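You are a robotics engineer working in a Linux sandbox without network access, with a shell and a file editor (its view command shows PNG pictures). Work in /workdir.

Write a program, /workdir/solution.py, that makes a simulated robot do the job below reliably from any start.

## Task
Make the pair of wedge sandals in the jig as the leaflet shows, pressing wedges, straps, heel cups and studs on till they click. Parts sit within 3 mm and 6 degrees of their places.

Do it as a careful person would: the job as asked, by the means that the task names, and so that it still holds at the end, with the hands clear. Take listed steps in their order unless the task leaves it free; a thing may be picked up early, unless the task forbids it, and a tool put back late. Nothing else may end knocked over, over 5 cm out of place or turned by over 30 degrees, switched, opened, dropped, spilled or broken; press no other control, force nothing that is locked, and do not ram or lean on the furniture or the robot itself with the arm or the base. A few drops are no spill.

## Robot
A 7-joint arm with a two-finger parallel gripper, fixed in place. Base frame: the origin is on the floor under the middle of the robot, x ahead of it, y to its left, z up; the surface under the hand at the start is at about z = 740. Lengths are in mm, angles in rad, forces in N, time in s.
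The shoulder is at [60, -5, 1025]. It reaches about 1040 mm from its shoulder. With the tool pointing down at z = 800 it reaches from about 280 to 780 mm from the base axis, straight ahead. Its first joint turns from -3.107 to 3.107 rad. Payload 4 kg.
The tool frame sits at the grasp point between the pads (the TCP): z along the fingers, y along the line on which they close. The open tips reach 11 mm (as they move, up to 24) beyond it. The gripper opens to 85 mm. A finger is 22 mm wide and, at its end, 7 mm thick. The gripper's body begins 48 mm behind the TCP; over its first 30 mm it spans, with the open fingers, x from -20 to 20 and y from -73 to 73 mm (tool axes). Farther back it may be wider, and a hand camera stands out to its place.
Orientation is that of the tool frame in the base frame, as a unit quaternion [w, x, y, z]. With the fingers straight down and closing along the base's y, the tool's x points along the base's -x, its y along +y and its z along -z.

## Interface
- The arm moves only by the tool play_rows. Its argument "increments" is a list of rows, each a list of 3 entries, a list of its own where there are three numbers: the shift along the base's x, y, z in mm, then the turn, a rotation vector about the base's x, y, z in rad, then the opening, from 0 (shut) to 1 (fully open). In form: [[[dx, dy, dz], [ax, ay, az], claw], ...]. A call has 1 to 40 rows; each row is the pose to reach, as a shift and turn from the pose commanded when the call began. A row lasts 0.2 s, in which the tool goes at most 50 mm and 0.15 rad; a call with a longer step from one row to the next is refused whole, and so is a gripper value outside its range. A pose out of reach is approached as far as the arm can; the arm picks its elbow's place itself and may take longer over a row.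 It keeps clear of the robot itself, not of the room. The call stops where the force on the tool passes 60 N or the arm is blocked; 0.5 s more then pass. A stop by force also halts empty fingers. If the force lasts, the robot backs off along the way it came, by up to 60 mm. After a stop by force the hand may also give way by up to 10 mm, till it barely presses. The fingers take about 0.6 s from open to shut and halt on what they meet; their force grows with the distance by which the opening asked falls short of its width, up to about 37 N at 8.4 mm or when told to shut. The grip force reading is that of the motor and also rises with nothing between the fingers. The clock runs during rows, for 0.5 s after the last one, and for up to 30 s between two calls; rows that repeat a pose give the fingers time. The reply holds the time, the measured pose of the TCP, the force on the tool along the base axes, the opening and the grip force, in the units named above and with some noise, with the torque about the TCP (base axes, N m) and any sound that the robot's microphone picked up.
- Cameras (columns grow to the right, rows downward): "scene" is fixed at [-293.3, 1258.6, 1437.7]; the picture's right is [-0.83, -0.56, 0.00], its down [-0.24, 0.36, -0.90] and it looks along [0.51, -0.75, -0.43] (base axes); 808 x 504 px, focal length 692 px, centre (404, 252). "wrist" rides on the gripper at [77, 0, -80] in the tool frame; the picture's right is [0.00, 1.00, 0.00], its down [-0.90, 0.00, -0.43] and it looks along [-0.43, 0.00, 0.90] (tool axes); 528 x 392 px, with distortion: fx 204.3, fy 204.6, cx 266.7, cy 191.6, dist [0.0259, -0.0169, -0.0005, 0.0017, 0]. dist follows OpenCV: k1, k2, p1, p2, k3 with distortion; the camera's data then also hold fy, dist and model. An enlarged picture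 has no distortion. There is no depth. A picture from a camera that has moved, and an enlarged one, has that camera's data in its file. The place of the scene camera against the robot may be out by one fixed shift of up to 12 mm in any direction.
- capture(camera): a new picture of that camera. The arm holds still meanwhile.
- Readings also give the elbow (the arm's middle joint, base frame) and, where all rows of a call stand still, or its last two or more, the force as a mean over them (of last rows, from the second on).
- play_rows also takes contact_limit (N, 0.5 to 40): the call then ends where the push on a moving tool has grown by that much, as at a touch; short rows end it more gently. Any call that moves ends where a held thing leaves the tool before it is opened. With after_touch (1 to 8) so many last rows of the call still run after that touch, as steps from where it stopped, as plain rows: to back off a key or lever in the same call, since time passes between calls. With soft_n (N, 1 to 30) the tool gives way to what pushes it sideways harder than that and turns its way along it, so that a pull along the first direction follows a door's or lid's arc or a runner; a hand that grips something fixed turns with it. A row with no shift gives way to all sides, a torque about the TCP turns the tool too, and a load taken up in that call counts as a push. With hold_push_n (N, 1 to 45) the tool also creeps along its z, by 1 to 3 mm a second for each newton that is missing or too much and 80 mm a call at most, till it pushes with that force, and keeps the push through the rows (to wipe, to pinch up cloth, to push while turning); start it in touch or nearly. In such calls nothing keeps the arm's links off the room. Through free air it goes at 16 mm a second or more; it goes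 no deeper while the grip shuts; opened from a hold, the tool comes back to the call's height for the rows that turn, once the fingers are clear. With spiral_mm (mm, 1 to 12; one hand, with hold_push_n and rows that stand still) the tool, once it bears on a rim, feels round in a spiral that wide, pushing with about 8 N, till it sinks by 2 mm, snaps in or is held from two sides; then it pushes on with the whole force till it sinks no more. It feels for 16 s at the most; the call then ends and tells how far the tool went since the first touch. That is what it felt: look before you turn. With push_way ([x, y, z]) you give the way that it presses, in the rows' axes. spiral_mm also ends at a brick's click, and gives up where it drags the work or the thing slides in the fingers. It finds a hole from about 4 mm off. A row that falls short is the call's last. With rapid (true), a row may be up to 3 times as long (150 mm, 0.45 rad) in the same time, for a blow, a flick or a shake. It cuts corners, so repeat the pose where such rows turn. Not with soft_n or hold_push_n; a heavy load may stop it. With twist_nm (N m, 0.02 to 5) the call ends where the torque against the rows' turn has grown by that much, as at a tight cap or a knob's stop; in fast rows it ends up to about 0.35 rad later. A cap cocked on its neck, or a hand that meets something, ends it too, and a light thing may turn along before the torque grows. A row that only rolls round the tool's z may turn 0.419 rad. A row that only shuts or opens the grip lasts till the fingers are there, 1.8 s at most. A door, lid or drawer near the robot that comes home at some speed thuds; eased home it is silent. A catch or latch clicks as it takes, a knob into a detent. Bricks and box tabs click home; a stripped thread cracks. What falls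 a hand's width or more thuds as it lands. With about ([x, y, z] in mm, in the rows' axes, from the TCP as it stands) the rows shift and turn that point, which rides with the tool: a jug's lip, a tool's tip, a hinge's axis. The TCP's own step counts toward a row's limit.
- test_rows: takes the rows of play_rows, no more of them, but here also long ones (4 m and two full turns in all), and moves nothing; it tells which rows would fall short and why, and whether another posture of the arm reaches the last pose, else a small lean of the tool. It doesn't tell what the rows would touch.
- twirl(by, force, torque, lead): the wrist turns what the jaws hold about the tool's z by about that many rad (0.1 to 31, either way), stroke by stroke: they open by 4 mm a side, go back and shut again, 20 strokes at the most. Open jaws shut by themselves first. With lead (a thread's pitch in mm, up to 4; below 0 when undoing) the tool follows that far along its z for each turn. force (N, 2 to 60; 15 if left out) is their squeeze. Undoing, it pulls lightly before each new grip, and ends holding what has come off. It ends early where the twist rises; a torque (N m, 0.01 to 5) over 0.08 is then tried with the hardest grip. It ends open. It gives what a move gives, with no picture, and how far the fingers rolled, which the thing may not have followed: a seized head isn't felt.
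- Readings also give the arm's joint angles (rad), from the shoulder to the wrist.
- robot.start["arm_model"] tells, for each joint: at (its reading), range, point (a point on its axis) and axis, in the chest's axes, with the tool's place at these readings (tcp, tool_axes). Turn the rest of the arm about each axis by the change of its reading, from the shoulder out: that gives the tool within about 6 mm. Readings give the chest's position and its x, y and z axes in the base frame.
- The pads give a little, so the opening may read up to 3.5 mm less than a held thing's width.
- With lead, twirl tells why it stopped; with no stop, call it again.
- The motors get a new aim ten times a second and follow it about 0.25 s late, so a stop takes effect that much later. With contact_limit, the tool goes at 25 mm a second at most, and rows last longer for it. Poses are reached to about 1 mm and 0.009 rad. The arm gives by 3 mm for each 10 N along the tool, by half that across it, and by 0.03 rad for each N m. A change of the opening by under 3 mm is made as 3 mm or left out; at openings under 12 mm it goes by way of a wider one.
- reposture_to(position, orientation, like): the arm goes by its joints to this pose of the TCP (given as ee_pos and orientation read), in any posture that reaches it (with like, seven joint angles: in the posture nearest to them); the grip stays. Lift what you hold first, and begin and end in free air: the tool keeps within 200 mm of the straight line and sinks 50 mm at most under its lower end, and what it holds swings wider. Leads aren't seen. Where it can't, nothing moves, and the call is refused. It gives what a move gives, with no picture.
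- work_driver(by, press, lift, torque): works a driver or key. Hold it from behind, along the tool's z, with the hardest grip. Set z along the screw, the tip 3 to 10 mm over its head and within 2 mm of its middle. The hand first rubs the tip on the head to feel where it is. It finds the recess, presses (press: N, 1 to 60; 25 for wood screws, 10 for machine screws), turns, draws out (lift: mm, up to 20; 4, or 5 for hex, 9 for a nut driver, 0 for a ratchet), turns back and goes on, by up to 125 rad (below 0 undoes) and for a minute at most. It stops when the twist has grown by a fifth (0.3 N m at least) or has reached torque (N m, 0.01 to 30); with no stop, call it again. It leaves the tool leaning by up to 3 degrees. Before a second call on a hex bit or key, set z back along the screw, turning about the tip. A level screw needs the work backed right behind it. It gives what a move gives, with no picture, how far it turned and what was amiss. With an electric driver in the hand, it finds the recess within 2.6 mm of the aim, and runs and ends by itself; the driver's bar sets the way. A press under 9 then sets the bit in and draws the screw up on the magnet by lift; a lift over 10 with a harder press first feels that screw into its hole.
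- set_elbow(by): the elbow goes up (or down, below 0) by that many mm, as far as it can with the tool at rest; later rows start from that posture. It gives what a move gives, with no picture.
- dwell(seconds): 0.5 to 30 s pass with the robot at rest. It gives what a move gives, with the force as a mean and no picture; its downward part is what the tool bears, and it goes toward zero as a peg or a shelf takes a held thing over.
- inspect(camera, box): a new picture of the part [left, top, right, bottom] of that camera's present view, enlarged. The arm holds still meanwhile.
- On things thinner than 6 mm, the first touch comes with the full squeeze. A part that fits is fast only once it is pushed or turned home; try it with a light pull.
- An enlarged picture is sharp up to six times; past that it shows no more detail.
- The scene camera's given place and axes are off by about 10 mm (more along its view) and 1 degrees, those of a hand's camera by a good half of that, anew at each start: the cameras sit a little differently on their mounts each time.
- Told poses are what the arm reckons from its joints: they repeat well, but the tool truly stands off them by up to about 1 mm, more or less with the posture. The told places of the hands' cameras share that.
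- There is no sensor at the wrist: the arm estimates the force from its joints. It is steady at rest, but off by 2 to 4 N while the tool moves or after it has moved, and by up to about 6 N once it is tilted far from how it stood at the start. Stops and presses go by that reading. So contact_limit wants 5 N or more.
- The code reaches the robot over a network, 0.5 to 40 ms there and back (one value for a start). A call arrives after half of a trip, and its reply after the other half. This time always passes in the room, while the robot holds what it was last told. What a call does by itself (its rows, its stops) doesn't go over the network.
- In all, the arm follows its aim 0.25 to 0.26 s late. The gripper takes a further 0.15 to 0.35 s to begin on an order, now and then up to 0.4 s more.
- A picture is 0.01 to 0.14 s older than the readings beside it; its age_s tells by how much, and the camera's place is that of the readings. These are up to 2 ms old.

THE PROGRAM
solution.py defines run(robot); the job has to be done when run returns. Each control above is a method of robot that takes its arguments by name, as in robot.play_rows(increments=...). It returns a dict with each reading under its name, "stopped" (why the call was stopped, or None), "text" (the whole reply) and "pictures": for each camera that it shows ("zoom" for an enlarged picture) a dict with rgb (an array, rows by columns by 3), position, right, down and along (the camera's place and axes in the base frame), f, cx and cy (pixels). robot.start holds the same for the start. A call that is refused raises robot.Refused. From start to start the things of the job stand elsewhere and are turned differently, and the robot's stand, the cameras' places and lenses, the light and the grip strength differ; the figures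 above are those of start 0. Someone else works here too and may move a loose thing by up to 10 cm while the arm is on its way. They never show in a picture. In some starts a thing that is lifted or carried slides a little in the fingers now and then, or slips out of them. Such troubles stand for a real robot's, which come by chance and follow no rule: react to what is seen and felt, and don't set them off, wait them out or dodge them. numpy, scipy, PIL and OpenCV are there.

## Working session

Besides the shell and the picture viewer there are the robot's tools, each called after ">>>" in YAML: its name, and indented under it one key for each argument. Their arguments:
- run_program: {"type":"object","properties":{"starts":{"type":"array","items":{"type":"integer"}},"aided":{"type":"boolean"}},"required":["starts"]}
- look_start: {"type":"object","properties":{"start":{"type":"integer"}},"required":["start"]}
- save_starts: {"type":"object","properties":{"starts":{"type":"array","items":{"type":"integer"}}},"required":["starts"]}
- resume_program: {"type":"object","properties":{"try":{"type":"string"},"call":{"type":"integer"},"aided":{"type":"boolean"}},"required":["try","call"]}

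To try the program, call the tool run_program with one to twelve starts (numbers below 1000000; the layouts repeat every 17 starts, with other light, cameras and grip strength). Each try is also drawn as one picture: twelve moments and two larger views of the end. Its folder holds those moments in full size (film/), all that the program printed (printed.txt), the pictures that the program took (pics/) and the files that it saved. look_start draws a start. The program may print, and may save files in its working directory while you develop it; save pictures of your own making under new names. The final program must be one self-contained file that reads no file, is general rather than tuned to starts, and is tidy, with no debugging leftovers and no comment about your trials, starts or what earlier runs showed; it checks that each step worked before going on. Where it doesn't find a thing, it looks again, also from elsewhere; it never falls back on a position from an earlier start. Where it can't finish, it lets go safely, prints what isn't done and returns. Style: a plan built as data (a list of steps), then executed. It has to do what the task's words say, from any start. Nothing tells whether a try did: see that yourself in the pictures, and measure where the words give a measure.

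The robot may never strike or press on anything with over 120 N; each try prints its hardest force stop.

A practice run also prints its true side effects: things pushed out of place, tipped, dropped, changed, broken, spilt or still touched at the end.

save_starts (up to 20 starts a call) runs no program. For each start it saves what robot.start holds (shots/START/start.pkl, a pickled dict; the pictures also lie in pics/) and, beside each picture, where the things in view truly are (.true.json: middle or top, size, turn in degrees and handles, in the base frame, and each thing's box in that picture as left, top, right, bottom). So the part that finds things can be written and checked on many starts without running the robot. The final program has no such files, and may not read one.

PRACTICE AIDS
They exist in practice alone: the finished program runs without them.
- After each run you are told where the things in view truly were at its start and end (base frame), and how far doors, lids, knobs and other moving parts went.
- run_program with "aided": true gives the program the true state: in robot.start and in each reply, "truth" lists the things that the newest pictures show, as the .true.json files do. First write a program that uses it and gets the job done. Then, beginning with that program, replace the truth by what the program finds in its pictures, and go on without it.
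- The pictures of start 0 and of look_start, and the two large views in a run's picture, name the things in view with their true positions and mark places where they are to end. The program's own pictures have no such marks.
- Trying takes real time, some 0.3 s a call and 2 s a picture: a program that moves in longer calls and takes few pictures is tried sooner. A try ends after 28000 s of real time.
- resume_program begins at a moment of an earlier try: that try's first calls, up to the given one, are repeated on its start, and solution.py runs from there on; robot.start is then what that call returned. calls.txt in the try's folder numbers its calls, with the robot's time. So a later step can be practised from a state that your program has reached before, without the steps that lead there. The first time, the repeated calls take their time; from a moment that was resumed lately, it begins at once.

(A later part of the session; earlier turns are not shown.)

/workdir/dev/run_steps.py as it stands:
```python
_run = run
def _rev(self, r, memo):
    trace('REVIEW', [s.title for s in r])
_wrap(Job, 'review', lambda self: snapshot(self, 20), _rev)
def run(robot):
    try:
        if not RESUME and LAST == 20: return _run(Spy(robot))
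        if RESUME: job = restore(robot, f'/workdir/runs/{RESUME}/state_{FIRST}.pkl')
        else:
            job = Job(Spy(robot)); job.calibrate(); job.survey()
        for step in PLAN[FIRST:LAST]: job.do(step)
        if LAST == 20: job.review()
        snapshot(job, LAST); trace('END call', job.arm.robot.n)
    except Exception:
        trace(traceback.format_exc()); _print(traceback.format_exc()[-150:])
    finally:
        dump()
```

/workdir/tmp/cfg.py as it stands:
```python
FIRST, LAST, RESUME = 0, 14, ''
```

View /workdir/tmp/a.png

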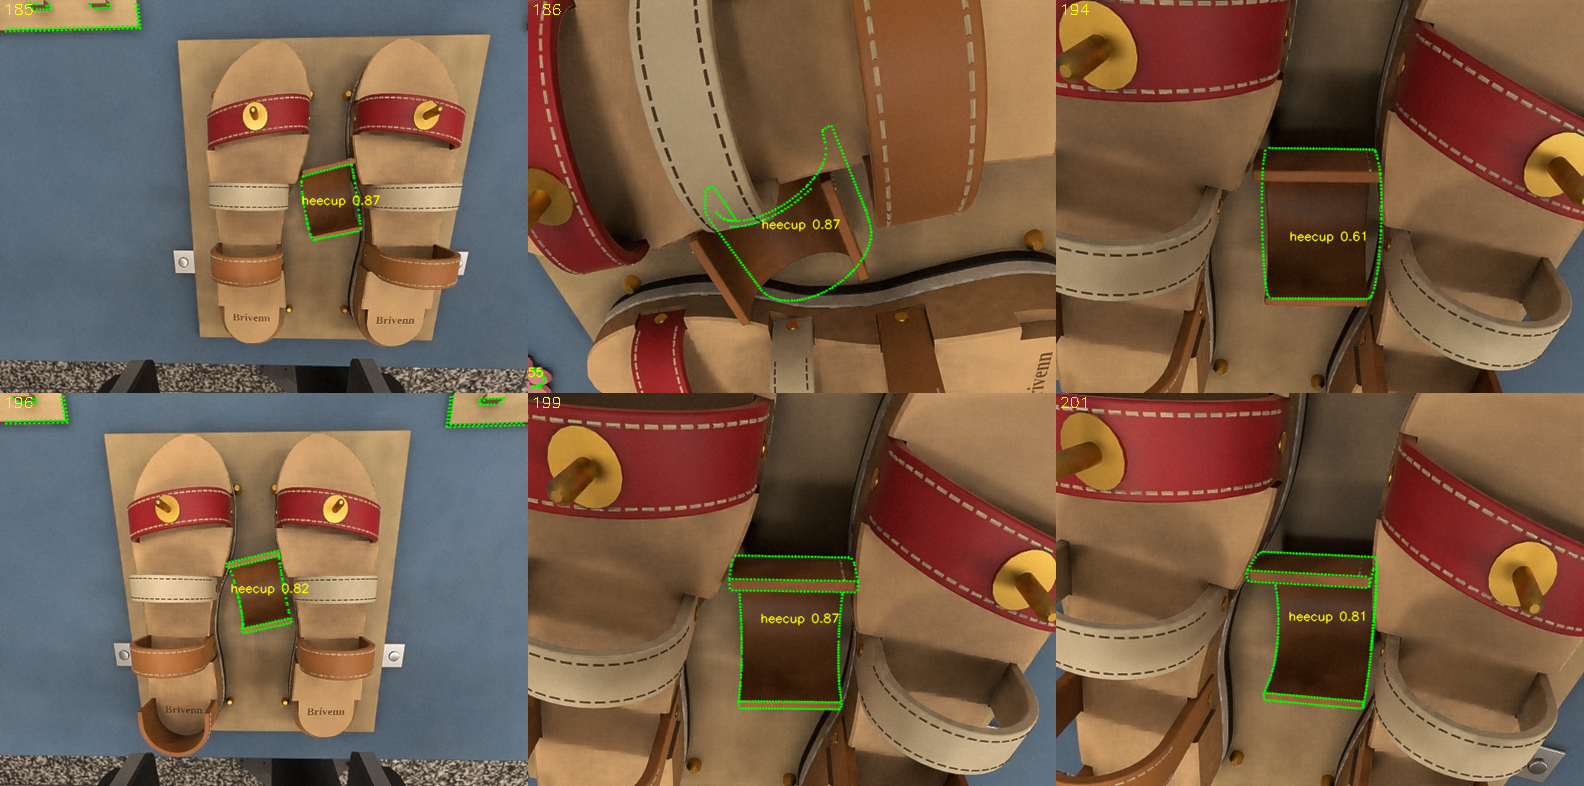

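```bash
cd /workdir; wc -l src/*.py; cat build.sh steps.sh
```

```text
   100 src/a_geometry.py
   116 src/b_mesh.py
   339 src/c_parts.py
   291 src/d_vision.py
   313 src/e_scene.py
   233 src/f_arm.py
   213 src/g_planner.py
   495 src/h_job.py
  2100 total
#!/bin/bash
# build.sh [extra files]: concatenates src/*.py and the extras into solution.py
cd /workdir; for f in src/*.py "$@"; do cat $f; echo; done | python3 -c "
import sys,re
print(re.sub(r'\n{4,}','\n\n\n',sys.stdin.read()).rstrip())" > solution.py; python3 -m py_compile solution.py && wc -l solution.py; rm -rf __pycache__
#!/bin/bash
# steps.sh FIRST LAST [RUN_DIR]: debug build that does PLAN[FIRST:LAST], resumed from RUN_DIR's state
cd /workdir; echo "FIRST, LAST, RESUME = $1, $2, '$3'" > tmp/cfg.py; ./build.sh dev/debug.py $X tmp/cfg.py dev/run_steps.py
[ -n "$3" ] && python3 -c "import pickle;print('call',pickle.load(open('runs/$3/state_$1.pkl','rb'))['n'])"
true
```

```bash
cd /workdir; cat src/f_arm.py src/g_planner.py
```

```text
# ----------------------------------------------------------------------------------- arm

DOWN = turn(x=np.pi)
SHOULDER = np.array([60.0, 0.0, 1025.0])
UPPER_ARM, FOREARM, HAND = 420.8, 314.3, 309.5
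WIDEST = 85.0
CLEAR_FIELD = unit([-0.14, 0, 1])
ROW_LENGTH, ROW_TURN, ROWS_A_CALL = 47.0, 0.14, 21
FINGER = loft([level(rectangle(-x, x, inner, outer), -back) for back, x, inner, outer in (
    (0, 11, 0, 7), (12, 11, 0, 8), (37, 11, 0, 19), (39, 20, 1, 25), (52, 20, 1, 31), (66, 20, 0, 31))])
PALM = prism(rectangle(-20, 20, -62, 62), -85, -52)
BODY = joined([PALM, prism(circle(47), -360, -72),
               prism(rectangle(45, 95, -20, 20), -100, -62), prism(rectangle(-57, -35, -25, 25), -110, -66)])
FINGER_POINTS = np.vstack([FINGER.edges[:, 0], thinned(cloud(FINGER), 7),
                           thinned(cloud(prism(rectangle(-11, 11, 0, 7), -9, 0)), 3)])
BODY_POINTS = np.vstack([BODY.edges[:, 0], thinned(cloud(BODY), 18)])


class Trouble(Exception):
    """Something did not go as planned; the step has to be taken up anew."""


class Missing(Trouble):
    """A part is nowhere to be found."""


class FellShort(Trouble):
    """The arm could not get to a pose."""


def fingertip(width):
    """How far the fingertips reach beyond the TCP."""
    return np.sqrt(57.15 ** 2 - (np.clip(width, 0, WIDEST) / 2 - 5) ** 2) - 32.6


def fingers(points, width):
    """Points of one finger, given from the middle of its tip's inner edge, for both fingers."""
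    one = points + np.stack([0 * width, width / 2, fingertip(width)], -1)[..., None, :]
    return np.concatenate([one, one * [-1, -1, 1]], -2)


def azimuth(point):
    return np.arctan2(point[1] - SHOULDER[1], point[0] - SHOULDER[0])


def posture(tool):
    """The joint angles for tool poses, with the elbow straight up."""
    wrist = tool[..., :3, 3] - HAND * tool[..., :3, 2] - SHOULDER
    span = np.linalg.norm(wrist, axis=-1)
    bend = np.clip((span ** 2 - UPPER_ARM ** 2 - FOREARM ** 2) / (2 * UPPER_ARM * FOREARM), -1, 1)
    q1, q4 = np.arctan2(wrist[..., 1], wrist[..., 0]), np.arccos(bend)
    q2 = np.arccos(wrist[..., 2] / span) - np.arctan2(FOREARM * np.sin(q4), UPPER_ARM + FOREARM * bend)
    forearm = Rotation.from_euler("ZY", np.stack([q1, q2 + q4], -1).reshape(-1, 2))
    m = forearm.inv().as_matrix().reshape(*q1.shape, 3, 3) @ tool[..., :3, :3]
    q5, q6 = -np.arctan2(m[..., 1, 2], m[..., 0, 2]), np.arccos(np.clip(m[..., 2, 2], -1, 1))
    return np.stack([q1, q2, 0 * q1, q4, q5, q6, np.arctan2(m[..., 2, 1], m[..., 2, 0])], -1)


def tool_pose(q):
    upper = shift(*SHOULDER) @ turn(z=q[0]) @ turn(y=q[1]) @ shift(z=UPPER_ARM)
    lower = upper @ turn(y=q[3]) @ shift(z=FOREARM)
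    return lower @ turn(z=-q[4]) @ turn(y=q[5]) @ turn(z=np.pi - q[6]) @ shift(z=HAND)


def reachable(tool):
    """Whether the arm gets there well within its joints' ranges and with its wrist bent."""
    q = posture(tool)
    return ((q > [-2.6, -0.1, -1, 0.25, -1.9, 0.22, -2.7]) & (q < [2.6, 2.1, 1, 2.47, 1.9, 1.92, 2.7])).all(-1)


def first_reachable(poses):
    return next((pose for pose in poses if reachable(pose)), poses[-1])


def in_rows(path, length=ROW_LENGTH):
    """Poses along a path, after its first, that are one row apart."""
    apart = [max(distance / length, angle / ROW_TURN, 1e-6) for distance, angle in map(difference, path, path[1:])]
    run, path = np.cumsum([0] + apart), np.array(path)
    at = np.linspace(0, run[-1], int(np.ceil(run[-1])) + 1)[1:]
    turns = Slerp(run, Rotation.from_matrix(path[:, :3, :3]))(at).as_matrix()
    places = np.transpose([np.interp(at, run, path[:, k, 3]) for k in range(3)])
    return list(map(frame, turns, places))


class Arm:
    """Moves the arm and works its camera. load: the thing held, with its pose in the tool's frame."""

    def __init__(self, robot):
        self.robot, self.opening, self.sounds = robot, WIDEST, Counter()
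        self.load, self.held_width = None, np.inf
        self.read(robot.start)
        self.aim = self.tool
        self.lens = picture = robot.start["pictures"]["wrist"]
        axes = Rotation.from_matrix(np.transpose([picture[k] for k in ("right", "down", "along")]))
        self.mount = inverse(self.tool) @ frame(axes.as_matrix(), picture["position"])
        self.blue = table_tint(picture["rgb"])

    def read(self, reply):
        self.tool = frame(Rotation.from_quat(np.roll(reply["orientation"], -1)).as_matrix(), reply["ee_pos"])
        self.joints, self.width = np.array(reply["joint angles"]), reply["grip_width"]
        self.force, self.squeeze = np.array(reply["force"]), reply["grip_force"]
        self.sounds.update({word: str(reply.get("heard")).count(word) for word in ("snap", "pop")})
        return reply

    @property
    def holding(self):
        return self.load is not None and self.squeeze > 2 and self.width > max(self.held_width - 4, 2)

    @property
    def clicked(self):
        return self.sounds["snap"] > self.sounds["pop"]

    def play(self, poses, **options):
        """Plays the poses as rows, in as many calls as it takes. Tells why they stopped early, if they did.

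        Rows count from the pose last commanded; `aim` keeps track of that.
        """
        for first in range(0, len(poses), ROWS_A_CALL):
            batch = poses[first:first + ROWS_A_CALL]
            rows = [[(pose[:3, 3] - self.aim[:3, 3]).tolist(), rotation_vector(pose @ inverse(self.aim)).tolist(),
                     float(self.opening / WIDEST)] for pose in batch]
            reply = self.read(self.robot.play_rows(increments=rows, **options))
            stopped, short = reply["stopped"], any("out of reach" in key for key in reply)
            self.aim = batch[-1].copy()
            if stopped or "hold_push_n" in options:
                self.aim[2, 3] = self.tool[2, 3]
            self.aim = between(self.aim, self.tool, 0.2 if close(self.aim, self.tool, 2, 0.015) else 1)
            if stopped:
                self.held_width = np.inf if "left the tool" in stopped else self.held_width
                return stopped
            if short:
                raise FellShort("the arm fell short")

    def move(self, poses):
        """Follows the poses; where the arm falls short, it raises its elbow and goes on."""
        try:
            stopped = self.play(poses)
        except FellShort:
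            self.read(self.robot.set_elbow(by=200))
            nearest = np.argmin([np.dot(difference(pose, self.tool), [1, 300]) for pose in poses[:-1]])
            stopped = self.play(in_rows([self.aim] + poses[nearest + 1:]) + poses[-1:])
        if stopped:
            raise Trouble(stopped)

    def line(self, goal, length=ROW_LENGTH):
        self.move(in_rows([self.aim, goal], length) + [goal])

    def lower(self, goal, creep):
        """Goes down to the goal, slowly for the last mm, till it touches. Tells whether it did."""
        near = [shift(z=creep) @ goal] if self.aim[2, 3] > goal[2, 3] + creep + 1 else []
        rows = (in_rows([self.aim] + near, 5) if near else []) + in_rows((near or [self.aim]) + [goal], 1.2)
        return bool(self.play(rows, contact_limit=6))

    def push(self, force, **options):
        """Bears straight down with this force for a moment. Tells how far the tool sank."""
        height = self.tool[2, 3]
        self.play([self.aim] * 5, hold_push_n=float(force), push_way=[0, 0, -1], **options)
        return height - self.tool[2, 3]

    def grip(self, opening):
        self.opening = np.clip(opening, 0, WIDEST)
        self.play([self.aim])

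    def take(self, thing, opening):
        """Shuts the fingers to this opening on a thing."""
        self.grip(opening)
        self.load, self.held_width = Thing(thing.kind, inverse(self.tool) @ thing.pose), self.width

    def unwind(self, goal):
        """Goes to a pose in free air by the joints, to take up the usual posture there."""
        quaternion = np.roll(Rotation.from_matrix(goal[:3, :3]).as_quat(), 1)
        self.read(self.robot.reposture_to(position=goal[:3, 3].tolist(), orientation=quaternion.tolist(),
                                          like=posture(goal).tolist()))
        self.aim = self.tool

    def travel(self, goal, terrain):
        """Rises clear of the terrain, swings over as the joints would, and comes down on the goal.

        It draws in towards the shoulder on the way where that saves height or reach,
        and goes more gently with a part in the hand.
        """
        start, end = posture(self.tool), posture(goal)
        roll = self.joints[6] + self.joints[4] - start[4]
        start[6] = roll + wrap(start[6] - roll)
        swing = np.array([tool_pose(q) for q in np.linspace(start, end, 3 + int(abs(end - start).max() / 0.04))])
        share = np.linspace(0, 1, len(swing))
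        inward = unit((SHOULDER - swing[:, :3, 3]) * [1, 1, 0]) * np.minimum(5 * share * (1 - share), 1)[:, None]
        points = np.vstack([BODY_POINTS, fingers(FINGER_POINTS, self.width), fingers(FINGER_POINTS, self.opening)]
                           + ([apply(self.load.pose, thinned(self.load.kind.points, 8))] if self.load else []))
        options = []
        for pull in np.array([0, 0.15, 0.3]) * difference(self.tool, goal)[0]:
            path = swing.copy()
            path[:, :3, 3] += pull * inward
            lift = terrain.lift(np.array([apply(pose, points) for pose in path]))
            path[:, 2, 3] += lift
            options.append((lift.max() + 0.7 * pull + 500 * np.mean(~reachable(path)), lift, list(path)))
        _, lift, path = min(options, key=lambda option: option[0])
        pace = np.clip(self.load.kind.radius, 14, 26) if self.load else ROW_LENGTH
        rise = in_rows([self.aim, path[0]], pace) + path[:1] if lift[0] > 3 else []
        fall = path[-1:] + in_rows([path[-1], goal], pace) if lift[-1] > 3 else []
        across = in_rows([path[0] if rise else self.aim, *path[1:-1], path[-1] if fall else goal], pace)
        self.move(rise + across + fall + [goal])

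    def visit(self, viewpoint, terrain):
        """Travels to a viewpoint, or as near as the arm gets."""
        with suppress(FellShort):
            self.travel(viewpoint, terrain)

    def viewpoint(self, target, distance, lean=0.0, lean_to=0.0, spin=0.0):
        """The tool pose that has the target amid the camera's clear field.

        lean_to, where the fingers lean to, and spin, where the camera is, count from straight outward.
        """
        rotation = turn(z=azimuth(target) + lean_to) @ turn(y=-lean) @ turn(z=spin - lean_to) @ DOWN
        return shift(*target - apply(rotation, self.mount[:3, 3] + distance * CLEAR_FIELD)) @ rotation

    def view(self, points=None):
        """An enlarged picture that just holds the points, or all that the camera sees."""
        camera, size = self.tool @ self.mount, np.array(self.lens["rgb"].shape[1::-1])
        low, high = np.zeros(2), size
        if points is not None:
            local = apply(inverse(camera), points)
            pixels = local[:, :2] / np.maximum(local[:, 2:], 10) * self.lens["f"] + [self.lens["cx"], self.lens["cy"]]
            pixels = np.clip(pixels, 0, size)
            extent = size * max((np.ptp(pixels, axis=0) / size).max(), 1 / 6)
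            low = np.clip((pixels.min(0) + pixels.max(0) - extent) / 2, 0, size - extent)
            high = low + extent
        reply = self.robot.inspect(camera="wrist", box=[int(round(v)) for v in (*low, *high)])
        hand = fingers(FINGER.triangles.reshape(-1, 3), self.width).reshape(-1, 3, 3)
        view = View(reply["pictures"]["zoom"], camera, apply(self.tool, np.vstack([hand, PALM.triangles])), self.blue)
        self.blue = view.blue
        return view

# ------------------------------------------------------------------------------- planner

LEANS = np.radians([0, 13, -13, 26, -26, 38, -38, 45, -45, 52, -52])
MOST_LEAN = np.radians(60)
YAWS = np.arange(12) * np.pi / 6
SWIVELS = np.linspace(-0.3, 0.3, 21)
PAD, TIP_GAP, SIDE_GAP, DROP, HOP = 11.0, 0.6, 5.0, 8.0, 6.0


class Grasp(NamedTuple):
    """The tool's pose in a thing's frame, with the thing's width between the pads.

    gap: the room between each open finger and the thing.
    run_up: how far the fingers come and go along their own length, instead of straight down and up.
    """
    pose: np.ndarray
    width: float
    price: float
    to_seat: bool
    gap: float = SIDE_GAP
    run_up: float = 0.0

    @property
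    def opening(self):
        return np.clip(self.width + 2 * self.gap, 13, WIDEST)

    @property
    def start(self):
        return self.pose @ shift(z=-self.run_up)


def grasps_on(kind, pose, floor):
    """All ways to take a thing that lies at this pose, with the fingertips off the floor."""
    found, points = [], apply(pose, kind.points[::1 + len(kind.points) // 15000])
    for pinch in kind.pinches:
        point, y = apply(pose, pinch.point), pose[:3, :3] @ unit(pinch.axis)
        if abs(y[2]) > 0.5:
            continue
        near = points[abs((points - point) @ y) < pinch.reach] - point
        across = near[np.linalg.norm(np.cross(near, y), axis=1) < 4] @ y
        room = point[2] - floor - TIP_GAP - abs(y[2]) * (np.ptp(across) / 2 + SIDE_GAP + 7)
        for lean in LEANS:
            z = apply(turn(*y * lean), unit(y * y[2] - UP))
            x = np.cross(y, z) * (-1 if np.cross(y, z)[2] > 0 else 1)
            side = np.clip((room + pinch.depth * z[2]) / max(-x[2], 1e-6), min(pinch.depth, PAD), PAD)
            share = min(1, room / -(pinch.depth * z[2] + side * x[2]))
            if share < 0.25:
                continue
            tips = share * (pinch.depth * z + side * x) - PAD * x if lean else share * pinch.depth * z
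            held = near[(abs((near - tips) @ x) < PAD) & ((near - tips) @ z < 0)] - tips
            if len(held) < 10 or np.ptp(held @ y) > WIDEST - 5:
                continue
            ways = np.outer(np.cos(SWIVELS), y) + np.outer(np.sin(SWIVELS), x)
            closing = ways[np.argmin(np.ptp(held @ ways.T, axis=0) + 6 * abs(SWIVELS))] if np.ptp(across) < 8 else y
            held = held @ closing
            position = point + tips + closing * (held.min() + held.max()) / 2 - z * fingertip(np.ptp(held))
            found += [Grasp(inverse(pose) @ frame(np.c_[np.cross(way, z), way, z], position), np.ptp(held),
                            pinch.price + 6 * (1 - share), pinch.to_seat) for way in (closing, -closing)]
    return found


def awkward(kind, grasps):
    """Variants of the grasps for a thing that lies aslant or hemmed in."""
    def slides_on(grasp):
        itself = Terrain([Thing(kind, DOWN @ inverse(grasp.pose))], -1000.0)
        return itself.clearance(apply(DOWN, np.vstack([fingers(FINGER_POINTS, grasp.opening), BODY_POINTS])), 1) > 0

    narrow = [grasp._replace(gap=2.5, price=grasp.price + 4) for grasp in grasps if grasp.width > 8]
    return narrow + [grasp._replace(run_up=35.0, price=grasp.price + 4) for grasp in grasps if slides_on(grasp)]


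def prices(kind, grasps, poses, terrain):
    """The price of each grasp on a thing at each of the poses, which are all tilted alike."""
    held = np.array([grasp.pose for grasp in grasps])
    tools = np.array(poses)[:, None] @ held
    opened = fingers(FINGER_POINTS, np.array([grasp.opening for grasp in grasps]))
    shut = fingers(FINGER_POINTS, np.array([grasp.width for grasp in grasps]))
    itself, starts = Terrain([Thing(kind, poses[0])], terrain.floor), poses[0] @ [grasp.start for grasp in grasps]
    fine = (itself.clearance(placed(starts, opened), 1) > 0) & (itself.clearance(placed(starts, BODY_POINTS), 1) > 4)
    fine = fine & (tools[..., 2, 2] < -np.cos(MOST_LEAN)) & reachable(tools) & reachable(shift(z=70) @ tools)
    result = np.full(fine.shape, np.inf)
    for row, tool, chosen in zip(result, tools, fine):
        if chosen.any():
            tool = tool[chosen]
            tips, body = placed(tool, np.hstack([opened[chosen], shut[chosen]])), placed(tool, BODY_POINTS)
            q = posture(tool)
            price = (3 * (terrain.clearance(tips, 4) < 0) + 1.0 * (terrain.clearance(tips, 8) < 0)
                     + 1.0 * (terrain.clearance(body, 22) < 15) + 2 * np.arccos(-tool[:, 2, 2].clip(-1, 1)) ** 2
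                     + 0.1 * abs(q[:, 6]) + 2 * (q[:, 5] < 0.3) + 2 * (q[:, 5] > 1.75) + 2 * (q[:, 3] < 0.45))
            row[chosen] = np.where((terrain.clearance(tips, 1) > 0) & (terrain.clearance(body, 8) > 5), price, np.inf)
    return result


class Move(NamedTuple):
    """One carry of a part: to its seat, or to a resting place for a new grip. price: of the whole way."""
    price: float
    grasp: Grasp = None
    goal: np.ndarray = None
    seats: bool = False


NO_MOVE = Move(np.inf)


class Route:
    """The cheapest ways to get a sort of part to one of some like seats, by way of free spots."""

    def __init__(self, kind, seats, spots, terrain):
        self.kind, self.seats, self.spots, self.terrain, self.known = kind, seats, spots, terrain, {}
        self.rests = [self.around(align(down, -UP) @ symmetry) for down in kind.downs if spots
                      for symmetry in (kind.symmetries if abs(down[2]) < 0.5 else [np.eye(4)])]
        self.rest_grasps = [grasps_on(kind, poses[0], terrain.floor) for poses in self.rests]

    def around(self, rotation):
        """The part tilted like this, on each spot and facing each way."""
        return [self.kind.standing(turn(z=yaw) @ rotation, spot) for spot in self.spots for yaw in YAWS]

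    def placing(self, grasps, poses, gap):
        return prices(self.kind, grasps, shift(z=gap) @ poses, self.terrain)

    def taking(self, grasps, poses, terrain):
        """Those grasps that can take the part from any of the poses, and their prices at each."""
        if not grasps:
            return [], None
        price = prices(self.kind, grasps, poses, terrain) + [grasp.price for grasp in grasps]
        useful = np.isfinite(price).any(0)
        return [grasp for grasp, use in zip(grasps, useful) if use], price[:, useful]

    def onward(self, grasps, hops, slack=0.0):
        """The price from each grasp on: for each of the seats, then for each resting pose."""
        lean = np.arccos([np.clip(-grasp.pose[2, 2], -1, 1) for grasp in grasps])
        allowed = np.array([grasp.to_seat for grasp in grasps]) & (lean < self.kind.seat_lean + 0.1 * (slack > 0))
        seating = self.placing(grasps, self.seats, min(slack, 2)) + 12 * lean ** 2
        resting = [self.placing(grasps, poses, slack) + HOP + self.remaining(n, hops - 1)[:, None]
                   for n, poses in enumerate(self.rests) if hops]
        return np.vstack([np.where(allowed, seating, np.inf)] + resting)

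    def remaining(self, n, hops):
        """The price of the way on from each resting pose of one sort."""
        if (n, hops) not in self.known:
            grasps, price = self.taking(self.rest_grasps[n], self.rests[n], self.terrain)
            self.known[n, hops] = ((price + self.onward(grasps, hops).min(0)).min(1) if grasps
                                   else np.full(len(self.rests[n]), np.inf))
        return self.known[n, hops]

    def choice(self, grasps, goals, total, origin):
        """The best move by a table of prices; a goal far from the part's present pose costs more."""
        total = total + [[apart(origin, goal)] for goal in goals[:len(total)]]
        row, n = np.unravel_index(np.argmin(total), total.shape)
        return Move(total[row, n], grasps[n], goals[row], any(goals[row] is seat for seat in self.seats))

    def cheapest(self, grasps, price, origin, slack):
        best, goals = NO_MOVE, sum(self.rests, self.seats)
        for hops in range(3):
            if best.price - price.min() > hops * HOP:
                move = self.choice(grasps, goals, price + self.onward(grasps, hops, slack), origin)
                best = move if move.price < best.price else best
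        return best

    def tumble(self, grasps, price, origin):
        """A move that leaves the part as near to a proper rest as a grip allows, to tip over into it."""
        proper = np.vstack([apply(symmetry, self.kind.downs) for symmetry in self.kind.symmetries])
        for down in sorted([*proper, *directions(300)], key=lambda down: -max(proper @ down)):
            goals = self.around(align(down, -UP))
            total = price + 10 * HOP + self.placing(grasps, goals, DROP) if goals else np.inf
            if np.isfinite(total).any():
                return self.choice(grasps, goals, total, origin)
        return NO_MOVE

    def from_pose(self, pose, floor, terrain, tool, spurned=()):
        """The first move for a part that lies somewhere; if need be, one that ends with a small drop.

        spurned: poses of the tool at which a grip has failed.
        """
        def bias(goal):
            return apart(tool, goal) + 4 * sum(close(goal, failed, 6, 0.2) for failed in spurned)

        def offers():
            own = grasps_on(self.kind, pose, floor)
            yield 0, own
            yield 0, sum(self.rest_grasps, own)
            more = sum(self.rest_grasps, own) + awkward(self.kind, own)
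            yield 0, more
            yield DROP, more

        for slack, offered in offers():
            grasps, price = self.taking(offered, [pose], terrain)
            if grasps:
                price = price + [2 * slack + bias(pose @ grasp.pose) for grasp in grasps]
                move = self.cheapest(grasps, price, pose, slack)
                if move.grasp:
                    return move
        return self.tumble(grasps, price, pose) if grasps else NO_MOVE

    def from_hand(self, planned, load, tool):
        """The next move for a part in the hand; the grasp as planned stands in for one that is near it."""
        held, pose = planned._replace(pose=inverse(load.pose)), tool @ load.pose
        tries = [(planned, 0.0), (held, 2.0)][::1 if close(held.pose, planned.pose, 3, 0.12) else -1]
        for grasp, slack in tries + [(held, DROP + 2)]:
            move = self.cheapest([grasp], np.zeros(1), pose, slack)
            if move.grasp:
                return move._replace(grasp=held)
        move = self.tumble([held], np.zeros(1), pose)
        if not move.grasp:
            raise Trouble("there is nowhere to put the part")
        return move


def apart(a, b):
    """A price for the way between two poses, that keeps a plan from wavering."""
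    distance, angle = difference(a, b)
    return min(distance / 150, 1) + min(2 * angle, 1) + distance / 1000 + 0.1 * angle
```

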